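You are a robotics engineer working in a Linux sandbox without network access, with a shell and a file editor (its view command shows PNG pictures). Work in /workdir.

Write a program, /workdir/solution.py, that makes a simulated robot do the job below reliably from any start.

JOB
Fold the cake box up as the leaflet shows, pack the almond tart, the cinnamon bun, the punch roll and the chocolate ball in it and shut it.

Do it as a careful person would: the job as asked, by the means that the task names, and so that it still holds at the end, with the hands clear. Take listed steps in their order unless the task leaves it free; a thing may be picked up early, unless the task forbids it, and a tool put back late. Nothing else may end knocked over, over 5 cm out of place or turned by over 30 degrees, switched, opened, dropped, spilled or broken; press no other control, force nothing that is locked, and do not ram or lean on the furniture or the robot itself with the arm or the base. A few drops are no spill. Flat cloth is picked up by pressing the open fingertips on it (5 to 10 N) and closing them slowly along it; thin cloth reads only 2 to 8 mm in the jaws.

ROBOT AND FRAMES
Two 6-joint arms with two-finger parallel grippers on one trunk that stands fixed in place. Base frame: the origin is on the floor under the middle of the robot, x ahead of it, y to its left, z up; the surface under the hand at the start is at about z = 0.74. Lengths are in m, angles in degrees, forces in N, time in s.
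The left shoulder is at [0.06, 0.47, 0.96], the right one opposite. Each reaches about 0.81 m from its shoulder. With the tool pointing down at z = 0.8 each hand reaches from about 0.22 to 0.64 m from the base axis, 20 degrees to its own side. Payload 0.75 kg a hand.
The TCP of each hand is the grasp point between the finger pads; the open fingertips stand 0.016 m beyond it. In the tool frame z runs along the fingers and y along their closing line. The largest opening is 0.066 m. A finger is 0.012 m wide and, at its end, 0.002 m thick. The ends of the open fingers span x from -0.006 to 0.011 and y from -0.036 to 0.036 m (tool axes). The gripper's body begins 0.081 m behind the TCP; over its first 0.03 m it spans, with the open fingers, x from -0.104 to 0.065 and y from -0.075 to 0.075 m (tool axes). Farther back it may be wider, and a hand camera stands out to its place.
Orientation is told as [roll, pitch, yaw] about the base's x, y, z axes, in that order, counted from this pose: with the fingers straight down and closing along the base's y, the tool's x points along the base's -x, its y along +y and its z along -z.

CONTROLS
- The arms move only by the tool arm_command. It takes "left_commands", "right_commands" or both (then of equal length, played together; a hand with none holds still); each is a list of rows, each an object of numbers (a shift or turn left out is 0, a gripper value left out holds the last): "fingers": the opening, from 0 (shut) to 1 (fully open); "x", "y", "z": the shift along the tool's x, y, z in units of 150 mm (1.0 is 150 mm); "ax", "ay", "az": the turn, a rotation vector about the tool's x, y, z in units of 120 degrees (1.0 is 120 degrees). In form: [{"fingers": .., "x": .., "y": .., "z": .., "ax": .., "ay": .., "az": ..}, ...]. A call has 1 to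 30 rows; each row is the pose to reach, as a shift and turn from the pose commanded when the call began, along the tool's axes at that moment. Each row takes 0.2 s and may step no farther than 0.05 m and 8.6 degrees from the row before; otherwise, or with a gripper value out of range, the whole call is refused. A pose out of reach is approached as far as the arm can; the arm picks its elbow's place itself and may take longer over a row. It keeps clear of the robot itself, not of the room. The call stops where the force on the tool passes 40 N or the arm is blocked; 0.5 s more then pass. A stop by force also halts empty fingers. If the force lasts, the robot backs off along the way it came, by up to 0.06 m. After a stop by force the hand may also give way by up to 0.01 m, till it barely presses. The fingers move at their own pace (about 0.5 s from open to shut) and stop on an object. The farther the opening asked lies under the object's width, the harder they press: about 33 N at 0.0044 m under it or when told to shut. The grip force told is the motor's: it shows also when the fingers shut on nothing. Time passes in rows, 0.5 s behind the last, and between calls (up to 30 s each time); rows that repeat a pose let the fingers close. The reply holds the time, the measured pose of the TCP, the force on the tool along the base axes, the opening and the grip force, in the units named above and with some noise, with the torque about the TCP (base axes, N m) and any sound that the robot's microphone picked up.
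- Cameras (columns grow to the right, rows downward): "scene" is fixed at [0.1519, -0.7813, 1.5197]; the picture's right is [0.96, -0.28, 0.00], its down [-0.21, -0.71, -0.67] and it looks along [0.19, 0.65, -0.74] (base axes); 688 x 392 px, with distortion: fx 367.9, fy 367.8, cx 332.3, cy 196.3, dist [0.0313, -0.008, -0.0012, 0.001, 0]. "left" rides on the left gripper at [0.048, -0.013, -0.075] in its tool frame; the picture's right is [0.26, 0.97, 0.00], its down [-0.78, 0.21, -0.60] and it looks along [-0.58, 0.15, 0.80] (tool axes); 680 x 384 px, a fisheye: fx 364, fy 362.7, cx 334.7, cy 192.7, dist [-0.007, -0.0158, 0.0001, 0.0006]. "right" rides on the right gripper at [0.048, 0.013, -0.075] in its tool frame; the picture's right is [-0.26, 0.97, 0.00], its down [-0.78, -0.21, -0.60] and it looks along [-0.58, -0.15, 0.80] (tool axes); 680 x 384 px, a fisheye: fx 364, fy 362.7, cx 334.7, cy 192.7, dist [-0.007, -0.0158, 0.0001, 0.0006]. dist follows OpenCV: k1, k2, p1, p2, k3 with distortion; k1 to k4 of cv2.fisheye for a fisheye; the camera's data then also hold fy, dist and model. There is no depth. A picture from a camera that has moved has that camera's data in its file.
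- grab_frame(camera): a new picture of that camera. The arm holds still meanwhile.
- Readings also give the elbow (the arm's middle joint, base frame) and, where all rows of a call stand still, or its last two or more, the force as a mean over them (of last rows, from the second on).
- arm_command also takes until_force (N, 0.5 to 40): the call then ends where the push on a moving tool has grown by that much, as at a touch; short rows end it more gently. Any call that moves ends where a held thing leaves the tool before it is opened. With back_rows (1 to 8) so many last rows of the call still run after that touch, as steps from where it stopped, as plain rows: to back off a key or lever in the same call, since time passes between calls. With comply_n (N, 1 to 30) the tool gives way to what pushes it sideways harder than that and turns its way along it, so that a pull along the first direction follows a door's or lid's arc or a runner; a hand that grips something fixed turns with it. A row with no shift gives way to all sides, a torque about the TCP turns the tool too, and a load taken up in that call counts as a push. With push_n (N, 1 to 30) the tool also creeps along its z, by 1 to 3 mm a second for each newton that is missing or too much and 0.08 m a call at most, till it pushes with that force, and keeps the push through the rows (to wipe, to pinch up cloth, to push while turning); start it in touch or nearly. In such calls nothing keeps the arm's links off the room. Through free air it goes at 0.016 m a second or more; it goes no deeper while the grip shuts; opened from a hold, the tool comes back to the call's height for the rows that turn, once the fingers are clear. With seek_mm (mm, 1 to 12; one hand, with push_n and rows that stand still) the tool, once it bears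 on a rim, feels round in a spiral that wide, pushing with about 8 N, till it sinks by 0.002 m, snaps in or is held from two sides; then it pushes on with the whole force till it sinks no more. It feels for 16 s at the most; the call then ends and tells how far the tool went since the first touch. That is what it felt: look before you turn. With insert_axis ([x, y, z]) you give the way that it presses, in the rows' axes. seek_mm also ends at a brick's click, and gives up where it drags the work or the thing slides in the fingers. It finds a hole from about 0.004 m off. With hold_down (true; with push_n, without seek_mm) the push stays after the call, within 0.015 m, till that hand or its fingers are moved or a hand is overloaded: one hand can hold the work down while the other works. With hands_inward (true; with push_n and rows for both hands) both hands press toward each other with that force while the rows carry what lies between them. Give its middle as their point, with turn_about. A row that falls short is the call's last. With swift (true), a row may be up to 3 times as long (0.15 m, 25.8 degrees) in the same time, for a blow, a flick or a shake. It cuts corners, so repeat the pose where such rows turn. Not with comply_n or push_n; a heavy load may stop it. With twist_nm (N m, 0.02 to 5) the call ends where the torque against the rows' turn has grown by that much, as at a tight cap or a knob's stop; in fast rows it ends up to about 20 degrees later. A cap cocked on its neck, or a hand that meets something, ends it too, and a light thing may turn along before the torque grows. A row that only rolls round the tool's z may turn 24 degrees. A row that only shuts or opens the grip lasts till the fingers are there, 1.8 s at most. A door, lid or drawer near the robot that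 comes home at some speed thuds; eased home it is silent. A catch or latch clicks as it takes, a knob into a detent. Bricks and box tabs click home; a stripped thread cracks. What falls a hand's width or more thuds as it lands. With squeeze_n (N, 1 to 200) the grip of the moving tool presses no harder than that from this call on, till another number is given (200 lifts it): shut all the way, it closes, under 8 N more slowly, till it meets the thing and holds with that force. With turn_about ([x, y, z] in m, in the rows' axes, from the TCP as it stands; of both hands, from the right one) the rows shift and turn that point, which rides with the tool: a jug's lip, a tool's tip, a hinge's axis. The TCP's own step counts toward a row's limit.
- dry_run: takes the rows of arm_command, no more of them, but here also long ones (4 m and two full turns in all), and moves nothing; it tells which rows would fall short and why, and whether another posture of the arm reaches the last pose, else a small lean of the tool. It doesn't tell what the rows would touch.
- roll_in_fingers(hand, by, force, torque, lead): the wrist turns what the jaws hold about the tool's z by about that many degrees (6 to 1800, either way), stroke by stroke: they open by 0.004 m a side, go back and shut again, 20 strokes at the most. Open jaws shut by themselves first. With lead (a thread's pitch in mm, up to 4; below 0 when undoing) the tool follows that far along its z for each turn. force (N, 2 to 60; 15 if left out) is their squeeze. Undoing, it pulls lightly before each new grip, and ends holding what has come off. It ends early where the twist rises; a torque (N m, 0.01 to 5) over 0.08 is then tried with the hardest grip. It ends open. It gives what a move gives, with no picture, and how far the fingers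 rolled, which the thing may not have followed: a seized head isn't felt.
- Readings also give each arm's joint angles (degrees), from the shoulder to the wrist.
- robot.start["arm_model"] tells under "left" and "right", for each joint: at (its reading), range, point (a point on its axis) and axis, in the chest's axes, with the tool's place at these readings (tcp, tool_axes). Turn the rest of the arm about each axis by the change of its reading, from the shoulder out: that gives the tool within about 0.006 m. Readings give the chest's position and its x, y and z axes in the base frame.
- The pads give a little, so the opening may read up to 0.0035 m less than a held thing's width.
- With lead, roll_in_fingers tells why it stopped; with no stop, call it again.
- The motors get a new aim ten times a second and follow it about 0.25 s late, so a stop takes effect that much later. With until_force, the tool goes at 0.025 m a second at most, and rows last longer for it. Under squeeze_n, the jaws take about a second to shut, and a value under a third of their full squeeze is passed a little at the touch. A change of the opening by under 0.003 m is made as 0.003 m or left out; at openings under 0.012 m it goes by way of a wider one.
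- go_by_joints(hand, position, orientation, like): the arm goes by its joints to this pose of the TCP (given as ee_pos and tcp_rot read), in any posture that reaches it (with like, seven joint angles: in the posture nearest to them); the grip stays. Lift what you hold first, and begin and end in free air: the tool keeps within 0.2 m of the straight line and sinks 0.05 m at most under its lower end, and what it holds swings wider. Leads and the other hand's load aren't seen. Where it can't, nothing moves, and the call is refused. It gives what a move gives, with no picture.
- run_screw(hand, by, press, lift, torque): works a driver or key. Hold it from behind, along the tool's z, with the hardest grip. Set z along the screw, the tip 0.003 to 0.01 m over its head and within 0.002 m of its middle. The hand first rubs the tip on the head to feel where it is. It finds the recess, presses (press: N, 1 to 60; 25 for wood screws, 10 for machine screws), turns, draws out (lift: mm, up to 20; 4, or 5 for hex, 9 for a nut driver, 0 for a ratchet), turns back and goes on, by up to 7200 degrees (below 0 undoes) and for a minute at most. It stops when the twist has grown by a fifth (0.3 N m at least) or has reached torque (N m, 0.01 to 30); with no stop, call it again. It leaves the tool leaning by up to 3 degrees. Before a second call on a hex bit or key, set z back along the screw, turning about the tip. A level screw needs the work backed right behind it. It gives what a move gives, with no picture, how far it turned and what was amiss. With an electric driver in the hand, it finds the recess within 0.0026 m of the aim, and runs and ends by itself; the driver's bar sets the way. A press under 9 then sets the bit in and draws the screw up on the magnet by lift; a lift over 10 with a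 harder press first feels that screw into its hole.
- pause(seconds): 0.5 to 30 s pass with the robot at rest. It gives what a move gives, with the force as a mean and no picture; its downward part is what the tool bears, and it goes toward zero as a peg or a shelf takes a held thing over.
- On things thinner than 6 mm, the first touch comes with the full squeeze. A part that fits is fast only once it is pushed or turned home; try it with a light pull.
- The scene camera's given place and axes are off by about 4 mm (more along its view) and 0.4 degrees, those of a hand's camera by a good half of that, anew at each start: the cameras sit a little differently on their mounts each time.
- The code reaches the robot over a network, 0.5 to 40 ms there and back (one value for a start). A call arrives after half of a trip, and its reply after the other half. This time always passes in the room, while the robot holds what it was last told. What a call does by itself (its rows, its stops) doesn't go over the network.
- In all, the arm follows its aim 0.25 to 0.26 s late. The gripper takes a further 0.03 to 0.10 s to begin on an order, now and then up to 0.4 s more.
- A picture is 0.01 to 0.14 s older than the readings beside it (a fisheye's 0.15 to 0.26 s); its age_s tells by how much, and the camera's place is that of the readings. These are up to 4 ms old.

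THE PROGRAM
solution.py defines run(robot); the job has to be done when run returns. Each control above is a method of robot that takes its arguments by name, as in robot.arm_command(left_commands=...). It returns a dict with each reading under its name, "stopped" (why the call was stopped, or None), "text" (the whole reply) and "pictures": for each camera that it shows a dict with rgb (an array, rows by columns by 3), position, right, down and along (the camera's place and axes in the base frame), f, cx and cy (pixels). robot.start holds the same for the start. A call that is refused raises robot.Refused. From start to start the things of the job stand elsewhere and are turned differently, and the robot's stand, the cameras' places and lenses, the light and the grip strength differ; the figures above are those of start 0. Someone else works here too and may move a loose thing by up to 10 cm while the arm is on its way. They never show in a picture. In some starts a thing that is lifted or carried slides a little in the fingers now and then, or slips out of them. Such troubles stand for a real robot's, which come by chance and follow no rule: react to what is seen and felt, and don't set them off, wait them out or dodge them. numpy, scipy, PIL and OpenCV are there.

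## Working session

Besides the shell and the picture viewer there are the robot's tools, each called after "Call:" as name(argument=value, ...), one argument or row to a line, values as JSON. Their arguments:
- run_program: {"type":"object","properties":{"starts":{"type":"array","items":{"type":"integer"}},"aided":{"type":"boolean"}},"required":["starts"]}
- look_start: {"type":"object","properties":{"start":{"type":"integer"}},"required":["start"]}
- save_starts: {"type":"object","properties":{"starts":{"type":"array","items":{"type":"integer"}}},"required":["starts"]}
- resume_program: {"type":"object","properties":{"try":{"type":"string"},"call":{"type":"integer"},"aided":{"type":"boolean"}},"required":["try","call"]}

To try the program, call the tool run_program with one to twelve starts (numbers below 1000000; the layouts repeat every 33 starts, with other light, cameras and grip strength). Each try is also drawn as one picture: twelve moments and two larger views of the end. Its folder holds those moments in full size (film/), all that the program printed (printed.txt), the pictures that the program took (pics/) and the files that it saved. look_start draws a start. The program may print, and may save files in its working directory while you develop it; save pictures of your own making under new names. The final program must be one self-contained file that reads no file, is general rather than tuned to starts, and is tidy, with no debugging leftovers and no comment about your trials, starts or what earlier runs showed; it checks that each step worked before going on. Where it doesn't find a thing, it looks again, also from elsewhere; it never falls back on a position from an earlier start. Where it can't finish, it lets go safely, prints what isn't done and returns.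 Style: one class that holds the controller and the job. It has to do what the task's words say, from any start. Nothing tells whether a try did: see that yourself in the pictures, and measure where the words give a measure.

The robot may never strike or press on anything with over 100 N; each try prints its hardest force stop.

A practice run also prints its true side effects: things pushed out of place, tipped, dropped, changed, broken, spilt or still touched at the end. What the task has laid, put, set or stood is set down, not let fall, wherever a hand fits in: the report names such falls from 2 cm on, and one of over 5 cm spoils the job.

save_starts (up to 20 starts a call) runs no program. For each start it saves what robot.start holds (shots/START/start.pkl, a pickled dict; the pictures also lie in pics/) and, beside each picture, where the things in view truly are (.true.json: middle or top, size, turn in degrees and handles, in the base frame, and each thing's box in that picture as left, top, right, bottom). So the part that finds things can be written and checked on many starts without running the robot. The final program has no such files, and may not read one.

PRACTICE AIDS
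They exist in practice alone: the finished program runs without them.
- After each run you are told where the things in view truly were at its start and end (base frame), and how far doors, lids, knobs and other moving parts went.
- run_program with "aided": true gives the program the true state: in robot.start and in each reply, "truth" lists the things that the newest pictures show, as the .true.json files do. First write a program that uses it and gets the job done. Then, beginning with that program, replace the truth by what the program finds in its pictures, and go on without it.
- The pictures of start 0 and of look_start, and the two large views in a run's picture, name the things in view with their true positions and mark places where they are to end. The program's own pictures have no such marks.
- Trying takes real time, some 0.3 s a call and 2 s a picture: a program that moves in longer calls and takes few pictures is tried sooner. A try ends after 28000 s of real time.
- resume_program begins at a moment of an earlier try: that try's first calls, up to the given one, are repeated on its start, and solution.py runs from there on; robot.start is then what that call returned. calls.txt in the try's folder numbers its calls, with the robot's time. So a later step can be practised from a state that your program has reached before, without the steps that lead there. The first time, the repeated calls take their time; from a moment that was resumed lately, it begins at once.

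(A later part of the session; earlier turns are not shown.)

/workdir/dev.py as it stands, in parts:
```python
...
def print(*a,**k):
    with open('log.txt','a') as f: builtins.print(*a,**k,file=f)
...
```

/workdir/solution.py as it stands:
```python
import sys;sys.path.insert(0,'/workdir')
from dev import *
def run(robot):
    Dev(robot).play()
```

```bash
cd /workdir && cp sol_109.py solution.py && md5sum solution.py && grep -H -E "STOP|RETRY|TROUBLE|REFUSED|NEAR|SINGULAR" runs/112_*/log.txt | cut -c1-260; for k in 248 262; do echo == $k; grep -E "scan|pastry|transfer|^==" runs/112_start$k/log.txt | sed -E 's/ +/ /g; s/array//g; s/np.float64//g' | cut -c1-170 | tail -62; done
```

```text
f30f0cdee962656e18661c56a084b41b  solution.py
runs/112_start248/log.txt:[523] STOP stopped in row 1 (left hand): the held thing left the tool; the commanded pose is now the measured one: tips [ 24.7 -87.9  28.7] [ 24.9 -66.1  35.1] op 22.7 g 1.7 F [0. 1. 1.] | box [ 336.4 -135.   180.2] 0 front 90 top 26 
runs/112_start248/log.txt:[530] STOP stopped in row 4 (left hand): the held thing left the tool; the commanded pose is now the measured one: tips [ 26.3 -86.9  33.9] [ 26.2 -78.3  34. ] op 8.6 g 7.4 F [-1.  2. -1.] | box [ 336.6 -131.3  179.7] 1 front 90 top 4
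runs/112_start257/log.txt:[475] STOP stopped in row 2 (left hand): the held thing left the tool; the commanded pose is now the measured one: tips [ 31.9 -88.1  26.5] [ 31.8 -66.7  32.7] op 22.2 g 3.6 F [-0.  1.  2.] | box [ 343.6 -135.2  179.7] 0 front 90 top 
runs/112_start257/log.txt:[478] STOP stopped in row 4 (left hand): the held thing left the tool; the commanded pose is now the measured one: tips [ 32.1 -89.5  27. ] [ 32.2 -73.7  29.3] op 16.0 g 1.1 F [-2.  4.  1.] | box [ 343.4 -134.   180.2] 0 front 90 top 
runs/112_start257/log.txt:[483] STOP stopped in row 4 (left hand): the held thing left the tool; the commanded pose is now the measured one: tips [ 32.4 -87.8  33.5] [ 32.6 -76.3  33.7] op 11.5 g 3.3 F [-1.  7.  2.] | box [ 342.2 -130.6  180.8] 0 front 90 top 
runs/112_start257/log.txt:[485] STOP stopped in row 2 (left hand): the held thing left the tool; the commanded pose is now the measured one: tips [ 32.5 -87.7  33.3] [ 32.5 -78.5  33.4] op 9.2 g 3.5 F [-3.  9.  2.] | box [ 342.9 -132.3  180.1] 0 front 90 top 4
runs/112_start257/log.txt:[486] STOP stopped in row 1 (left hand): the held thing left the tool; the commanded pose is now the measured one: tips [ 32.6 -87.7  33.6] [ 32.6 -78.7  33.7] op 9.0 g 4.6 F [-2.  7. -0.] | box [ 343.2 -133.   180. ] 0 front 90 top 4
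runs/112_start257/log.txt:[868] STOP stopped in row 2 (right hand): the held thing left the tool; the commanded pose is now the measured one: tips [-56.9 242.1  21.4] [-57.7 242.2  22.1] op 1.0 g 19.9 F [1. 1. 1.] | box [389.8 -47.  158.8] 0 front 90 top 87 in
runs/112_start262/log.txt:[572] STOP stopped in row 2 (left hand): the held thing left the tool; the commanded pose is now the measured one: tips [ 29.9 -90.9  27.4] [ 29.8 -68.8  33.9] op 23.0 g 1.8 F [-2.  5.  1.] | box [ 339.4 -136.2  180.3] 0 front 90 top 
runs/112_start262/log.txt:[575] STOP stopped in row 2 (left hand): the held thing left the tool; the commanded pose is now the measured one: tips [ 30.4 -90.8  26.4] [ 30.4 -76.3  28.6] op 14.6 g 1.2 F [-2.  3.  0.] | box [ 339.6 -135.   180.2] 0 front 90 top 
runs/112_start262/log.txt:[580] STOP stopped in row 2 (left hand): the held thing left the tool; the commanded pose is now the measured one: tips [ 31.4 -90.5  34.4] [ 31.3 -81.6  34.5] op 8.9 g 4.7 F [-2.  3.  0.] | box [ 340.2 -134.   180. ] 0 front 90 top 4
== 248
== make room
[50] scan {'almon': (0.59, ([552.8, 229.7, 72.5])), 'cinna': (0.94, ([381.5, 226.1, 0. ])), 'punch': (0.55, None), 'choco': (0.55, None)}
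[67] scan {'punch': (0.49, ([275.9, 259.6, -44.4])), 'choco': (0.3, None)}
[71] pastry punch roll left 0.96 [276. 267.1 -72.7] err [ 7. -1.9 0.3] 0
[87] scan {'choco': (0.33, ([345.3, 410.6, 0. ]))}
[91] pastry chocolate ball left 0.95 [341.4 419.1 0. ] err [ 5.4 1.1 -31. ] 0
[94] pastry punch roll left 0.96 [276.2 266.8 -73.8] err [ 7.2 -2.2 -0.8] 0
[97] pastry almond tart left 0.74 [553.6 228.2 75.5] err [ 5.6 -2.8 182.5] 0
[100] pastry cinnamon bun left 0.99 [381. 225.9 0. ] err [ 5. 0.9 144. ] 0
[103] pastry chocolate ball left 0.91 [343.4 418. 0. ] err [ 7.4 0. -31. ] 0
== right side up
== left side up
== right front ear in
== left front ear in
== front edge off the table
== front wall up and locked
== back ears in
== lid flap up
== right lid wing up
== left lid wing up
== back wall up
== pack the almond tart
[949] pastry almond tart left 0.76 [553.6 228.2 74.5] err [ 5.6 -2.8 181.5] 0
[949] transfer almond tart left [553.6 228.2 74.5] [324.7 45. 740. ] [ 0. 0. -100.] 66
[953] pastry almond tart left 0.84 [553.6 227.6 72. ] err [ 5.6 -3.4 179. ] 0
[966] pastry almond tart left 0.87 [321.6 47. 60.5] err [ 4.6 -1. 178.5] 0
== pack the cinnamon bun
[972] pastry cinnamon bun left 0.98 [380.8 225.5 0. ] err [ 4.8 0.5 144. ] 0
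[972] transfer cinnamon bun left [380.8 225.5 0. ] [382.5 -11. 740. ] [ 0. 0. -100.] 66
[976] pastry cinnamon bun left 1.04 [381.4 225.2 0. ] err [ 5.4 0.2 144. ] 0
[990] pastry cinnamon bun left 0.71 [380.6 -10.4 0. ] err [ 4.6 -0.4 149. ] 0
== pack the punch roll
[996] pastry punch roll left 0.96 [276.4 266.7 -73.9] err [ 7.4 -2.3 -0.9] 0
[1006] transfer punch roll left [276.4 266.7 -73.9] [316.1 -19. 740. ] [ 0. 0. -100.] 47.0
[1010] pastry punch roll left 0.20 [282.1 239.9 29. ] err [-44.9 7.9 101. ] 0
[1019] pastry punch roll left 0.10 [302.2 282.5 -43.4] err [-24.8 50.5 28.6] 0
[1022] pastry punch roll left 0.93 [331.5 230.4 -72.9] err [ 4.5 -1.6 -0.9] 0
[1032] transfer punch roll left [331.5 230.4 -72.9] [315.8 -19.1 740. ] [ 0. 0. -100.] 47.0
[1036] pastry punch roll left 0.95 [333. 229.6 -70.7] err [ 6. -2.4 1.3] 0
[1048] pastry punch roll left 0.95 [316.7 -22.7 -47.8] err [ 4.7 -2.7 0.2] 0
== pack the chocolate ball
[1054] pastry chocolate ball left 0.95 [342.7 418.1 0. ] err [ 6.7 0.1 -31. ] 0
[1058] transfer chocolate ball left [342.7 418.1 0. ] [390.4 56.5 740. ] [ 0. 0. -100.] 60.0
[1062] pastry chocolate ball left 0.77 [342.5 419.3 0. ] err [ 6.5 1.3 -31. ] 0
[1075] pastry chocolate ball left 0.91 [393.4 58.8 0. ] err [ 4.4 -0.2 -36. ] 0
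== shut the lid
== 262
== make room
[50] scan {'almon': (0.55, None), 'cinna': (1.03, ([423.5, 373.7, 0. ])), 'punch': (0.95, ([432.4, 155.9, -50.4])), 'choco': (0.9, ([540.8, 236.2, 0. ]))}
[67] scan {'almon': (0.3, ([ 639. , -154.3, 32.6]))}
[70] pastry almond tart right 0.31 [ 640. -148.1 31.4] err [ 376. -275.1 74.4] 0
[73] pastry almond tart right 0.19 [ 643.7 -139.9 27.5] err [ 379.7 -266.9 70.5] 0
[76] pastry almond tart right 0.27 [ 643.6 -182.5 -84.1] err [ 379.6 -309.5 -41.1] 0
[79] pastry almond tart right 0.07 [ 609.6 -125. 42.6] err [ 345.6 -252. 85.6] 0
[82] pastry almond tart right 0.31 [ 664.5 -151. 4.5] err [ 400.5 -278. 47.5] 0
[85] pastry almond tart right 0.06 [ 609.3 -182.3 -79.2] err [ 345.3 -309.3 -36.2] 0
[88] pastry almond tart right 0.01 [ 610.6 -125.6 37.6] err [ 346.6 -252.6 80.6] 0
[105] scan {'almon': (0.65, ([264.5, 129.1, -41.5]))}
[109] pastry almond tart left 0.79 [263.1 129.7 -45. ] err [-0.9 2.7 -2. ] 0
[112] pastry punch roll left 0.94 [431.2 155.6 -49.2] err [ 0.2 -0.4 -180.2] 0
[112] transfer punch roll left [431.2 155.6 -49.2] [430. 190.] [ 0. 0. -100.] 47.0
[116] pastry punch roll left 0.90 [431.6 155.9 -51.1] err [ 0.6 -0.1 -182.1] 0
[128] pastry punch roll left 0.94 [429.4 191.2 -49. ] err [ -0.6 -0.8 -180. ] 0
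[131] pastry almond tart left 0.86 [263.1 129.7 -45. ] err [-0.9 2.7 -2. ] 0
[141] transfer almond tart left [263.1 129.7 -45. ] [280. 190.] [ 0. 0. -100.] 66
[145] pastry almond tart left 0.04 [263.2 130.1 -43.3] err [-0.8 3.1 -0.3] 0
[150] pastry almond tart left 0.89 [263.1 129.7 -45.5] err [-0.9 2.7 -2.5] 0
[160] transfer almond tart left [263.1 129.7 -45.5] [280. 190.] [ 0. 0. -100.] 66
[164] pastry almond tart left 0.13 [263.3 129.8 -42.9] err [-0.7 2.8 0.1] 0
[176] pastry almond tart left 0.81 [280.8 189.7 -44. ] err [-1.2 2.7 0. ] 0
[179] pastry cinnamon bun left 1.04 [423.4 373.6 0. ] err [ 0.4 0.6 -133. ] 0
[182] pastry chocolate ball left 0.66 [537. 238.4 0. ] err [ -2. 2.4 109. ] 0
== right side up
== left side up
== right front ear in
== left front ear in
== front edge off the table
== front wall up and locked
== back ears in
== lid flap up
== right lid wing up
== left lid wing up
== back wall up
== pack the almond tart
[1015] pastry almond tart left 0.85 [280.3 189.6 -45.6] err [-1.7 2.6 -1.6] 0
[1026] transfer almond tart left [280.3 189.6 -45.6] [328. 42. 740.] [ 0. 0. -100.] 66
[1030] pastry almond tart left 0.24 [280.3 190.2 -42.3] err [-1.7 3.2 1.7] 0
[1038] pastry almond tart left 0.90 [280.3 189.6 -46.8] err [-1.7 2.6 -2.8] 0
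[1049] transfer almond tart left [280.3 189.6 -46.8] [327.6 42.2 740. ] [ 0. 0. -100.] 66
[1053] pastry almond tart left 0.26 [280.6 190.1 -42.3] err [-1.4 3.1 1.7] 0
[1066] pastry almond tart left 0.95 [326.1 44.4 48. ] err [ -1.9 1.4 179. ] 0
== pack the cinnamon bun
[1072] pastry cinnamon bun left 1.04 [422.6 373.3 0. ] err [ -0.4 0.3 -133. ] 0
[1072] transfer cinnamon bun left [422.6 373.3 0. ] [385.5 -17.4 740. ] [ -4. -3. -100.] 66
[1076] pastry cinnamon bun left 1.02 [423.3 374.1 0. ] err [ 0.3 1.1 -133. ] 0
[1089] pastry cinnamon bun left 0.59 [383.7 -17.2 0. ] err [ -2.3 1.8 -128. ] 0
== pack the punch roll
[1095] pastry punch roll left 0.94 [428. 190.7 -48.9] err [ -2. -1.3 -179.9] 0
[1095] transfer punch roll left [428. 190.7 -48.9] [319.7 -25.6 740. ] [ 0. 0. -100.] 47.0
[1099] pastry punch roll left 0.89 [429.1 191.2 -50.6] err [ -0.9 -0.8 -181.6] 0
[1112] pastry punch roll left 0.94 [317.3 -26.1 -44. ] err [ -1.7 -0.1 -179. ] 0
== pack the chocolate ball
[1118] pastry chocolate ball left 0.68 [535.4 239.2 0. ] err [ -3.6 3.2 109. ] 0
[1118] transfer chocolate ball left [535.4 239.2 0. ] [393.9 50. 740. ] [ 0. 0. -100.] 60.0
[1122] pastry chocolate ball left 0.67 [539.4 237.3 0. ] err [ 0.4 1.3 109. ] 0
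[1135] pastry chocolate ball left 0.75 [395.1 47.5 0. ] err [ -3.9 2.5 103. ] 0
== shut the lid
```

```bash
cd /workdir && grep -H -E "STOP" runs/09[5-9]_*/log.txt runs/10[0-8]_*/log.txt 2>/dev/null | grep -i -E "force" | sed -E 's/ +/ /g' | cut -c1-260 | head -30; sed -n 296,318p core.py; sed -n 555,632p core.py
```

```text
runs/099_start127/log.txt:[193] STOP stopped in row 3 (right hand): the force on the tool passed its limit at 40 N (the readings are from after the stop); the commanded pose is now the me: tips [110. -0.9 38.9] [74.7 -0.5 4.1] op 49.6 g 0.0 F [-6. -4. -0.] | b
runs/099_start131/log.txt:[1188] STOP stopped in row 13 (right hand): the force on the tool passed its limit at 42 N (the readings are from after the stop); the commanded pose is now the m: tips [ -5. 23.8 171.1] [ -4.9 46.7 143. ] op 36.2 g 0.0 F [-1. 0. -4.]
runs/099_start131/log.txt:[1215] STOP stopped in row 13 (right hand): the force on the tool passed its limit at 41 N (the readings are from after the stop); the commanded pose is now the m: tips [ -5.2 -6.1 188.9] [ -6.2 17. 159. ] op 37.8 g 2.8 F [3. 2. 1.] |
runs/099_start131/log.txt:[1240] STOP stopped in row 13 (right hand): the force on the tool passed its limit at 42 N (the readings are from after the stop); the commanded pose is now the m: tips [ -4.4 -4. 181.6] [ -4.9 8.5 165.4] op 20.5 g 0.3 F [3. 3. 1.] | 
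runs/102_start156/log.txt:[130] STOP stopped in row 3 (right hand): the force on the tool passed its limit at 40 N (the readings are from after the stop); the commanded pose is now the me: tips [102.2 -2.1 32.5] [76.7 -2.1 7.1] op 36.0 g 0.5 F [-6. -4. -2.] | 
runs/103_start162/log.txt:[194] STOP stopped in row 2 (right hand): the force on the tool passed its limit at 40 N (the readings are from after the stop); the commanded pose is now the me: tips [130.2 -3.1 1.3] [73.2 -2.8 3. ] op 57.0 g 3.1 F [ 2. -3. 1.] | bo
        if shot['name'] == 'scene':
            axes = np.c_[shot['right'], shot['down'], shot['along']]
            return 1000 * np.array(shot['position']) + axes @ x[SCENE:SCENE + 3], axes @ turn(x[SCENE + 3:SCENE + 6])
        p, R = self.tool(shot['name'], shot['joints'], x)
        place, axes = self.mount(shot['name'], x)
        return p + R @ place + x[SHOT:SHOT + 3], turn(x[SHOT + 3:SHOT + 6]) @ R @ axes

    def call(self, control, **arguments):
        self.calls += 1  # DEV
        try:
            reply = getattr(self.robot, control)(**arguments)
        except self.robot.Refused as refusal:
            self.log('REFUSED', control, refusal)  # DEV
            raise Stopped(str(refusal)) from refusal
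        if 'time' in reply:
            self.reading = reply
        self.clicks += ''.join(re.findall('heard:.*', reply['text'])).count('click')
        self.reply = reply if control != 'dry_run' else self.reply  # DEV
        return reply

    def photo(self, name):
        if name != 'scene':
            self.call('pause', seconds=0.5)

    # ---- moving

    def jump(self, hand, q):
        """Goes by the joints to these angles, which also fixes the pose commanded."""
        way = np.sign(q - self.joints(hand))
        sag, friction = servo_error(hand, q)
        aim = q - sag + friction * way
        p, R, _ = chain(hand, aim)
        position, orientation = np.round(p / 1000, 5), Rotation.from_matrix(R @ DOWN).as_euler('xyz', degrees=True)
        stopped = self.call('go_by_joints', hand=hand, position=position.tolist(), orientation=orientation.tolist(),
                            like=np.insert(q, 2, 0).tolist())['stopped']
        self.aim[hand], self.way[hand], self.goal[hand] = aim, way, q
        if stopped:
            self.note('JUMPSTOP ' + stopped[:150] + str(q) + str(self.joints(hand)), hand)  # DEV
            self.halt([hand], stopped)

    def halt(self, hands, reason):
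        """Gives up what the hands were doing."""
        for hand in hands:
            q = self.goal[hand] = self.joints(hand)
            self.aim[hand] = q - servo_error(hand, q)[0]
            self.way[hand], self.press[hand], self.gap[hand] = np.zeros(6), 0.0, self.opening(hand)
        raise Stopped(reason)

    def row(self, hand, aim, opening=None):
        """A row of a command that takes a hand to these joint angles and this opening."""
        (p0, R0, _), (p, R, _) = chain(hand, self.aim[hand]), chain(hand, aim)
        values = [*((p - p0) @ R0 / 150).tolist(), *(turn_vector(R0.T @ R) / 120).tolist()]
        if opening is not None:
            values.append(float(np.clip(opening / 66, 0, 1)))
        return dict(zip(('x', 'y', 'z', 'ax', 'ay', 'az', 'fingers'), values))

    def reaches(self, hand, p, R):
        """Whether a hand can take a pose with some room to spare, and with its wrist well bent."""
        q = self.joints_for(hand, p - 4 * EX, R)
        if q is None or abs(q[3]) > 100 or q[4] < 14 or abs(q[5]) > 165 or stretch(hand, p, R) > 585:
            return False
        with suppress(Stopped):
            return p[0] > 340 or 'no clear posture' not in self.call('dry_run', **{hand + '_commands': [self.row(hand, q)]})['text']

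    def glides(self, hand, p, shift, R):
        """Whether a hand can shift a pose in a straight line with its wrist bent and short of its stop."""
        path = [self.joints_for(hand, p + share * shift, R) for share in np.linspace(0, 1, 14)]
        return all(q is not None and q[4] > 10 and abs(q[5]) < 168 for q in path)

    def send(self, plans, again=4, **options):
        """Plays rows of (joint aims, opening in mm or None) for one or both hands."""
        steps = {hand: [] for hand in plans}
        for hand, plan in plans.items():
            last = self.aim[hand]
            for aim, opening in plan:
                (p0, R0, _), (p, R, _) = chain(hand, last), chain(hand, aim)
                parts = int(max(np.linalg.norm(p - p0) / 46, np.linalg.norm(turn_vector(R0.T @ R)) / 8.2)) + 1
                steps[hand] += [(last + (aim - last) * (k + 1) / parts, opening) for k in range(parts)]
                last = aim
        count = max(map(len, steps.values()))
        for first in range(0, count, 30):
            commands = {}
            for hand, plan in steps.items():
                rows = [plan[min(k, len(plan) - 1)] for k in range(first, min(first + 30, count))]
                commands[hand + '_commands'] = [self.row(hand, *row) for row in rows]
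                self.aim[hand] = rows[-1][0]
            reply = self.call('arm_command', **commands, **options)
            stopped = reply['stopped'] or ''.join(re.findall('out of reach.*', reply['text']))
            if not stopped:
                continue
            self.note('STOP ' + stopped[:150], hand)  # DEV
            for hand in plans:
                q = self.joints(hand)
                self.aim[hand] = q - servo_error(hand, q)[0]
            # When card slips in the jaws or they let go of it, the robot drops its command: it is given again.
            row = re.search(r'row (\d+)', stopped)
            if row and again and ('left the tool' in stopped or 'short by 0.0 m' in stopped):
                done = first + int(row.group(1)) - 1
                rest = {hand: plan[min(done, len(plan) - 1):] for hand, plan in steps.items()}
                return self.send(rest, again - 1, **options)
            self.halt(plans, stopped)
```

```bash
cd /workdir && sed -n 1076,1175p job.py; cat > align.py <<'E'
import sys,difflib,re
def load(r):
    L=[l.split() for l in open(f'runs/{r}/calls.txt')]
    t=[float(l[1]) for l in L]
    return [(int(l[0]),t[i],l[3],t[i]-t[i-1] if i else 0) for i,l in enumerate(L) if l[3] not in('dry_run','pause')]
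A,B=load(sys.argv[1]),load(sys.argv[2])
cps=[(int(l.split()[2]),l.split()[1]) for l in open(f'runs/{sys.argv[2]}/log.txt') if l.startswith('checkpoint ')]
key=lambda c:c[2][:2]+(str(int(c[3]/1.5)) if c[2]=='arm_command' else '')
for op,a0,a1,b0,b1 in difflib.SequenceMatcher(None,list(map(key,A)),list(map(key,B)),autojunk=False).get_opcodes():
    if op!='equal' and abs((a1-a0)-(b1-b0))>=5:
        b=B[min(b0,len(B)-1)][0]
        print(op,'orig',A[a0][0],f't={A[a0][1]}','log',b,next(n for c,n in cps+[(9999,'end')] if c>=b),'|',' '.join(map(key,A[a0:a1]))[:150],'|',b1-b0)
E
python3 align.py 111_start253 112_start253; echo; python3 align.py 111_start257 112_start257
```

```text
        self.scan(400, 90, 260, 0.55)
        # A table that stands at an angle leaves a gap in front of the left arm.
        self.layout = SQUARE if self.on_table((290, 200)) > -25 else OBLIQUE
        self.log('layout', self.on_table((290, 200)))  # DEV
        for name in [name for name in PASTRIES if name not in self.places]:
            self.find(name)
        # The long pastries go first and get the nearest places, since they leave the hand least freedom.
        for name in sorted(PASTRIES, key=lambda name: PASTRIES[name][1] - PASTRIES[name][0]):
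            self.clear_away(name)
        self.park('left')

    def shut_box(self):
        self.park('left')
        self.survey()
        for _ in range(3):
            home = False
            with suppress(Trouble):
                home = self.shut_lid()
            for hand in HANDS:
                self.leave_lid(hand)
                self.park(hand)
            self.call('pause', seconds=10)
            if self.see_lid(LID_DOWN + LID_UP) and home:
                return
            if self.angle('back', 'lid') < 70:
                self.carry('packing')
        raise Trouble('the lid does not stay shut')

    def steps(self):
        """The job in the leaflet's order: what is done, at which station, and how."""
        return [('make room', None, self.prepare),
                ('right side up', 'sides', partial(self.fold_wall, 'side+')),
                ('left side up', 'sides', partial(self.fold_wall, 'side-')),
                ('right front ear in', 'ears', partial(self.fold_ear, 'ear+')),
                ('left front ear in', 'ears', partial(self.fold_ear, 'ear-')),
                ('front edge off the table', 'ears', partial(self.lift_flap, 'inner')),
                ('front wall up and locked', 'front', self.fold_front),
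                ('back ears in', 'heels', self.fold_heels),
                ('lid flap up', 'lid', partial(self.lift_flap, 'flap')),
                ('right lid wing up', 'lid', partial(self.fold_wall, 'wing+')),
                ('left lid wing up', 'far wing', partial(self.fold_wall, 'wing-')),
                ('back wall up', 'back', self.raise_lid),
                *((f'pack the {name}', None if k else 'packing', partial(self.pack, name)) for k, name in enumerate(PASTRIES)),
                ('shut the lid', None, self.shut_box)]

    def perform(self, station, action, retries=2):
        """Does a step at its station; if it fails, lets go, finds the box again and starts that step afresh."""
        try:
            if station:
                self.carry(station)
            action()
        except Trouble as trouble:  # DEV
            self.log('RETRY', trouble)  # DEV
            if not retries:  # DEV
                raise  # DEV
            self.withdraw()  # DEV
            with suppress(Trouble):  # DEV
                self.survey(shift=10, yaw=4)  # DEV
            self.perform(station, action, retries - 1)  # DEV
        except Trouble:
            if not retries:
                raise
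            self.withdraw()
            with suppress(Trouble):
                self.survey(shift=10, yaw=4)
            self.perform(station, action, retries - 1)

    def withdraw(self):
        """Lets go of whatever the hands touch and takes them away."""
        for hand in HANDS:
            with suppress(Trouble):
                if self.tool(hand)[0][2] < TABLE + 150:
                    self.take_off(hand, 66)
            with suppress(Trouble):
                self.park(hand)

    def run(self):
        steps = self.steps()
        try:
            while steps:
                self.perform(*steps[0][1:])
                steps.pop(0)
        except Trouble as trouble:
            print(f'Stopped because {trouble}. Not done:', ', '.join(step[0] for step in steps))
        self.withdraw()
insert orig 136 t=146.1 log 138 right_side_up |  | 16
delete orig 162 t=181.0 log 185 right_side_up | ar1 ar1 ar0 ar1 ar1 ar0 go gr go ar0 ar0 ar0 ar0 ar0 ar1 ar0 ar0 ar0 ar0 ar1 ar1 ar1 ar1 ar0 ar1 ar0 go gr go ar0 ar0 ar1 ar1 ar1 ar0 ar0 | 0
insert orig 216 t=257.1 log 200 right_side_up |  | 17
delete orig 254 t=303.0 log 254 left_side_up | ar0 ar1 ar1 ar1 ar1 ar1 ar0 ar1 ar0 go gr go ar0 ar0 ar0 ar0 ar0 ar1 ar0 | 0
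insert orig 322 t=409.1 log 301 left_side_up |  | 10
delete orig 346 t=443.7 log 329 right_front_ear_in | ar0 ar0 ar1 ar0 go gr go ar0 ar0 ar0 ar0 ar2 ar2 ar1 ar1 | 0
delete orig 516 t=692.0 log 484 front_wall_up_and_locked | ar0 ar0 ar0 ar1 ar0 ar0 ar0 ar0 ar1 ar0 ar1 | 0
delete orig 598 t=814.8 log 555 lid_flap_up | ar0 ar3 ar1 ar1 ar1 ar1 | 0
delete orig 609 t=837.3 log 560 lid_flap_up | go gr go ar0 ar0 ar0 ar0 ar0 ar1 ar0 ar0 ar0 ar1 ar1 ar1 ar1 ar1 | 0
insert orig 647 t=888.3 log 580 lid_flap_up |  | 23

insert orig 70 t=72.7 log 67 make_room |  | 6
insert orig 71 t=73.8 log 74 make_room |  | 11
replace orig 110 t=123.6 log 127 right_side_up | ar3 | 22
delete orig 131 t=150.7 log 170 right_side_up | ar0 ar1 ar1 ar1 ar0 ar1 ar0 ar0 ar1 ar1 ar0 go gr go ar0 ar0 ar0 ar0 ar0 ar1 | 0
delete orig 214 t=261.5 log 230 left_side_up | ar1 ar1 ar1 ar1 ar0 ar2 ar1 ar0 go gr go gr ar0 ar0 ar0 ar0 ar0 ar1 ar0 ar0 ar1 ar1 ar1 ar1 ar0 ar1 ar0 go gr go ar0 ar0 ar0 ar0 ar0 ar1 ar0 ar0 ar0 a | 0
insert orig 419 t=566.8 log 273 left_side_up |  | 28
insert orig 423 t=574.3 log 307 right_front_ear_in |  | 12
insert orig 424 t=578.8 log 322 right_front_ear_in |  | 93
insert orig 488 t=669.3 log 485 front_wall_up_and_locked |  | 10
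delete orig 492 t=675.3 log 499 front_wall_up_and_locked | ar1 ar0 go ar1 ar0 ar0 ar0 ar0 ar0 ar0 | 0
insert orig 651 t=902.3 log 649 right_lid_wing_up |  | 10
insert orig 652 t=903.2 log 662 right_lid_wing_up |  | 11
delete orig 951 t=1326.7 log 975 pack_the_cinnamon_bun | ar0 ar1 ar1 ar0 go gr go gr go gr go ar1 gr ar0 ar2 ar0 ar0 ar3 | 0
replace orig 992 t=1376.0 log 995 pack_the_punch_roll | ar2 | 31
```

```bash
cd /workdir && cat > seq.py <<'E'
import sys,glob,os
for r in sys.argv[1:]:
    L=[l.split() for l in open(f'runs/{r}/calls.txt')]
    P=sorted(glob.glob(f'runs/{r}/pics/*.png'),key=lambda f:(int(os.path.basename(f).split('_')[0]),f))
    P=[os.path.basename(f)[:-4].split('_') for f in P if not os.path.basename(f).startswith('000')]
    G=[int(l[0]) for l in L if l[3]=='grab_frame']
    cps={}
    if os.path.exists(f'runs/{r}/log.txt'): cps={int(l.split()[2]):l.split()[1] for l in open(f'runs/{r}/log.txt') if l.startswith('checkpoint ')}
    out=[];n=0;cam=dict(zip(G,P))
    for l in L:
        k=int(l[0])
        if l[3]=='arm_command': n+=1
        if k in cam:
            if n: out.append(str(n))
            n=0;c=cam[k][1][0].upper();out.append(f'[S@{k}]' if c=='S' else c)
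        if k in cps: out.append(f' <{cps[k]}> ')
    print(r,len(G),len(P),''.join(out),'\n')
E
python3 seq.py 111_start253 112_start253 111_start257 112_start257; sed -n 318,460p job.py | grep -v "# DEV"
```

```text
111_start253 105 105 [S@1]RRRRR1LLLLLLLLRRL1L10LLL1L10LLR5R5RRR19R18R17R12R7RRR17RR15R18R17R16RR8R5R8R7RR8R7RRR17R18R17R7R2L8L41R7R18RRR20R18R15R7RRR20R20R20R18R7RRR18RR17R17R17R18R7R14R7R1LL1L10LLL1L10LLL1L12LLL1L10LR12L14L7L 

112_start253 103 103 [S@1]RRRRRR1LLLLLLLLRRL1L10LLL1L9LL <make_room> R5R5RRR18R18R16R14R <right_side_up> 7RRR17R17R16R16R <left_side_up> 7RR6R <right_front_ear_in> 7RR8R <left_front_ear_in> 7RRR17R17R18R <front_edge_off_the_table> 7R3L8L30R <front_wall_up_and_locked> 7R18R <back_ears_in> RR18R18R17R <lid_flap_up> 7RRR18R21R18R19R <right_lid_wing_up> 7RRR18RR17R18R16R18R <left_lid_wing_up> 5R14R <back_wall_up> 7R1LL1L10L <pack_the_almond_tart> LL1L9L <pack_the_cinnamon_bun> LL1L10L <pack_the_punch_roll> LL1L10L <pack_the_chocolate_ball> R13L14L7L <shut_the_lid>  

111_start257 100 100 [S@1]RRRRR1LLLLLLLLRRLLLL1L10LR5RRR20R18R19R16R7RRR17RR15R18R16R16RR8R7RR8R7RRR19R17R19R7R2L8L45R7R18RRR19R20R17R7RRR18R19R17R18R7RRR17RR18R18R16R18R7R14R7R1LL1L10LLL1L10LLL1L9LLL1L10LR12L14L7L 

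112_start257 107 107 [S@1]RRRRR1LLLLLLLLRRLLL1L10LL1L10L <make_room> R5RRR18R20R20R15R <right_side_up> 7RRR17R17R16R14R <left_side_up> 7RR8R <right_front_ear_in> 7RR8R <left_front_ear_in> 6RRR17R18R17R <front_edge_off_the_table> 7R3L8L41R <front_wall_up_and_locked> 5R18R <back_ears_in> RR19R18R18R <lid_flap_up> 5RRR20RR21R19R17R20R <right_lid_wing_up> 7RRR18RR18R18R16R19R <left_lid_wing_up> 7R13R <back_wall_up> 7R1LL1L9L <pack_the_almond_tart> LL1L11L <pack_the_cinnamon_bun> LL1L3LLL1L10L <pack_the_punch_roll> LL1L10L <pack_the_chocolate_ball> R13L14L7L <shut_the_lid>  

                     for rise, axes in ((0, R), (0, R), (3, upright), (60, upright))]
            with suppress(Stopped):
                return self.move(hand, poses[:3] + [(*self.leaned(hand, *poses[3][:2]), 66)])
        raise Trouble('a hand is stuck')

    def follow_tips(self, name):
        """Takes the crease to lie just beyond the inner fingertip, which drags the blank a little."""
        p, R = self.tool('right')
        crease, out = self.crease(name)
        tip = min((p + R @ (TIP + [0, s * self.opening('right') / 2, 0]) - crease) @ out for s in (1, -1))
        self.x[BOX:BOX + 2] += np.clip(tip + 6, -8, 8) * out[:2]

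    def roll_up(self, pose, inset, squeeze):
        """Rolls the hand about its inner fingertip and back, so that the outer one lifts the edge that it bears on.

        The hand draws inward as it rolls, which makes the table's friction help to hold the card.
        """
        shut = self.opening('right') - 12
        for roll in (14, 26, 36, 45):
            self.pressed(pose(inset + roll / 6, 0, roll, self.opening('right') - 1, shut), 23, spin=4, squeeze_n=squeeze)
        self.pressed(pose(inset + 7, 0, 44, self.opening('right') + 5), 12)
        self.pressed(pose(inset + 6, 0, 40, 66), jaws=7, squeeze_n=200)
        self.pressed(pose(inset + 5, 0, 12, 66), 10)

    def prise(self, name, attempt):
        """Lifts a flat flap: its edge is squeezed toward a fingertip behind the crease, and the hand rolls."""
        width, inset = FLAPS[name][1], 7.5
        self.hover('right', *self.stance(name)(inset, 0, 0, 55)[:2], 70)
        self.locate(self.photo('right'), 1, 0.3)
        pose = self.stance(name)
        roll = self.set_tips(pose, inset, width + inset + 4, 26, (1.6, 2.0, 1.2)[attempt % 3])
        span, squeeze = width + inset - 1.5, width + inset - 3.5
        for _ in range(3):
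            self.pressed(pose(inset, 0, roll, span, squeeze), wait=1)
            if self.grip('right') > 6:
                break
            squeeze -= 3.1
        self.roll_up(pose, inset, 8)

    def lever(self, name):
        """Folds a flap whose edge stands off the table: closes on it as far as it gives way, then rolls."""
        creases, width, _ = FLAPS[name]
        pose, inset, angle = self.stance(name), 5 + 4 * len(creases), self.angle(*creases)
        self.hover('right', *pose(inset, 0, 0, 55)[:2])
        span = width * np.cos(np.radians(angle)) + inset
        self.set_tips(pose, inset, min(66, span + 6), 24, 0)
        span += 1
        while span > 0.66 * width + inset and self.grip('right') < 5:
            span -= 3.2
            self.pressed(pose(inset, 0, 0, span + 0.5, span), wait=1)
        if self.grip('right') >= 5:
            return self.roll_up(pose, inset, 5.5)
        self.pressed(pose(inset, 0, 0, inset + 3), jaws=3.5, wait=1)
        # The lid's flap is folded no farther than it has to be, since its spring holds the lid shut.
        for roll, force in ((14, 22), (27, 20), (3, 19)) if name == 'flap' else ((22, 22), (45, 19), (3, 19)):
            self.pressed(pose(inset, 0, roll, inset + 3 - roll / 15), force)
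        self.pressed(pose(inset, 0, 0, 45), jaws=10)

    def lift_flap(self, name):
        creases, width, _ = FLAPS[name]
        angles, failed = [self.angle(*creases)], 0
        for attempt in range(10):
            guesses = [{crease: angle / len(creases) for crease in creases} for angle in angles]
            self.inspect(*self.stance(name)(7, 0, 0, 55)[:2], guesses=guesses, doubt=6 / len(creases))
            angle, angles = self.angle(*creases), range(0, 73, 12)
            if angle > min(52, 62 - 2 * attempt):
                return
            with suppress(Stopped):
                if angle < 9:
                    failed += 1
                    self.prise(name, failed - 1)
                else:
                    self.lever(name)
            self.follow_tips(name)
            self.straighten('right')
        raise Trouble(f'the {name} does not come up')

    # ---- folding flaps that stand

    def held(self, hand, name, spot, toward, end, offset=0.0, signs=(1, -1)):
        """How far an arm has to stretch to pinch a panel at a spot, with its fingers along `toward`, and its poses.

        Their share runs from 0, the box as it is, to 1, with the entries of the state that `end` gives as (from, to).
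        """
        x, z = self.x.copy(), np.r_[toward, 0.0]

        def grasp(sign):
            def pose(share, back=0.0, opening=0.0, lift=0.0, lag=0.0, gap=0.0):
                for i, (first, last) in end.items():
                    x[i] = first + share * (last - first)
                R, t = panel_frames(x)[name]
                # With lag the hand turns back about the outer fingertip, and a gap leaves the edge room.
                axes = R @ turn([*PANELS[name][2], 0], -lag) @ np.c_[np.cross(sign * EZ, z), sign * EZ, z]
                tip = t + R @ (np.r_[spot, -1 if lag else offset] - back * z) + lift * EZ
                return tip - axes @ (TIP - [0, sign * gap / 2, 0]), axes, opening + gap
            return pose

        def twist(pose):
            joints = [self.joints_for(hand, *pose(share)[:2]) for share in np.linspace(0, 1, 8)]
            return np.inf if any(q is None for q in joints) else abs(np.unwrap([q[5] for q in joints], period=360)).max()
        best = min(map(grasp, signs), key=twist)
        return max(stretch(hand, *best(share)[:2]) for share in (0, 0.5, 1)) if twist(best) < 172 else np.inf, best

    def pinch(self, hand, pose, gap):
        self.hover(hand, *pose(0, 60)[:2])
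        self.move(hand, [pose(0, 40, gap), pose(0, 0, gap)])
        self.trim(hand, 1.5, 2)
        self.move(hand, [pose(0)], wait=2, squeeze_n=200)
        if not 0.35 < self.opening(hand) < 9:
            raise Stopped('the fingers have not got the card')

    def flatten(self, pose, deepest, force):
        """Turns the hand back while its outer fingertip presses a pinched panel on to `deepest`, and pinches it again."""
        # The jaws keep a light hold until the panel lies too flat to slip away under the fingertip.
        tight = *pose(151, lag=21, gap=6.5)[:2], 0
        slack = [pose(151, lag=30, gap=12), pose(151, lag=42, gap=17), pose(154, lag=58, gap=30)]
        self.move('right', [tight], spin=5, press=force + 3, wait=1, squeeze_n=5)
        self.move('right', slack, speed=6, spin=5, press=force, jaws=4)
        self.push('right', pose(deepest, lag=deepest - np.interp(deepest, (160, 170), (97, 90)), gap=34), 12)
        self.move('right', [*slack[::-1], tight], speed=6, spin=5, press=force, jaws=4, wait=1)
        self.move('right', [pose(132)], press=3, wait=1, squeeze_n=200)

    def bend(self, name, spot, toward, angles, gap, deeper=None, tilt=0.0):
        """Pinches a standing panel, turns it far past upright and lets it go, at these three angles.

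        A tilt presses the box's far edge on the table, which keeps the box from turning along.
        Returns whether the fingers had the panel.
        """
        start, most, rest = angles
        turned, start = easiest((*self.held('right', name, spot, toward, {CREASE[name]: (first, most)}), first)
```

```bash
cd /workdir && cmp solution.py runs/111_start253/solution.py && echo same_as_tested; grep -n -E "^(import|from|class|def run)" solution.py; grep -n -i -E "open\(|pickle|truth|# DEV|imwrite|print\(|sleep" solution.py; ls -d runs/*_start4950* 2>/dev/null | wc -l
```

```text
same_as_tested
2:import re
3:from contextlib import suppress
4:from functools import partial
5:from itertools import product
7:import cv2
8:import numpy as np
9:from scipy.ndimage import map_coordinates
10:from scipy.spatial.transform import Rotation
31:class Trouble(Exception):
35:class Stopped(Trouble):
297:class Job:
1778:def run(robot):
1774:            print(f'Stopped because {trouble}. Not done:', ', '.join(step[0] for step in steps))
0
```

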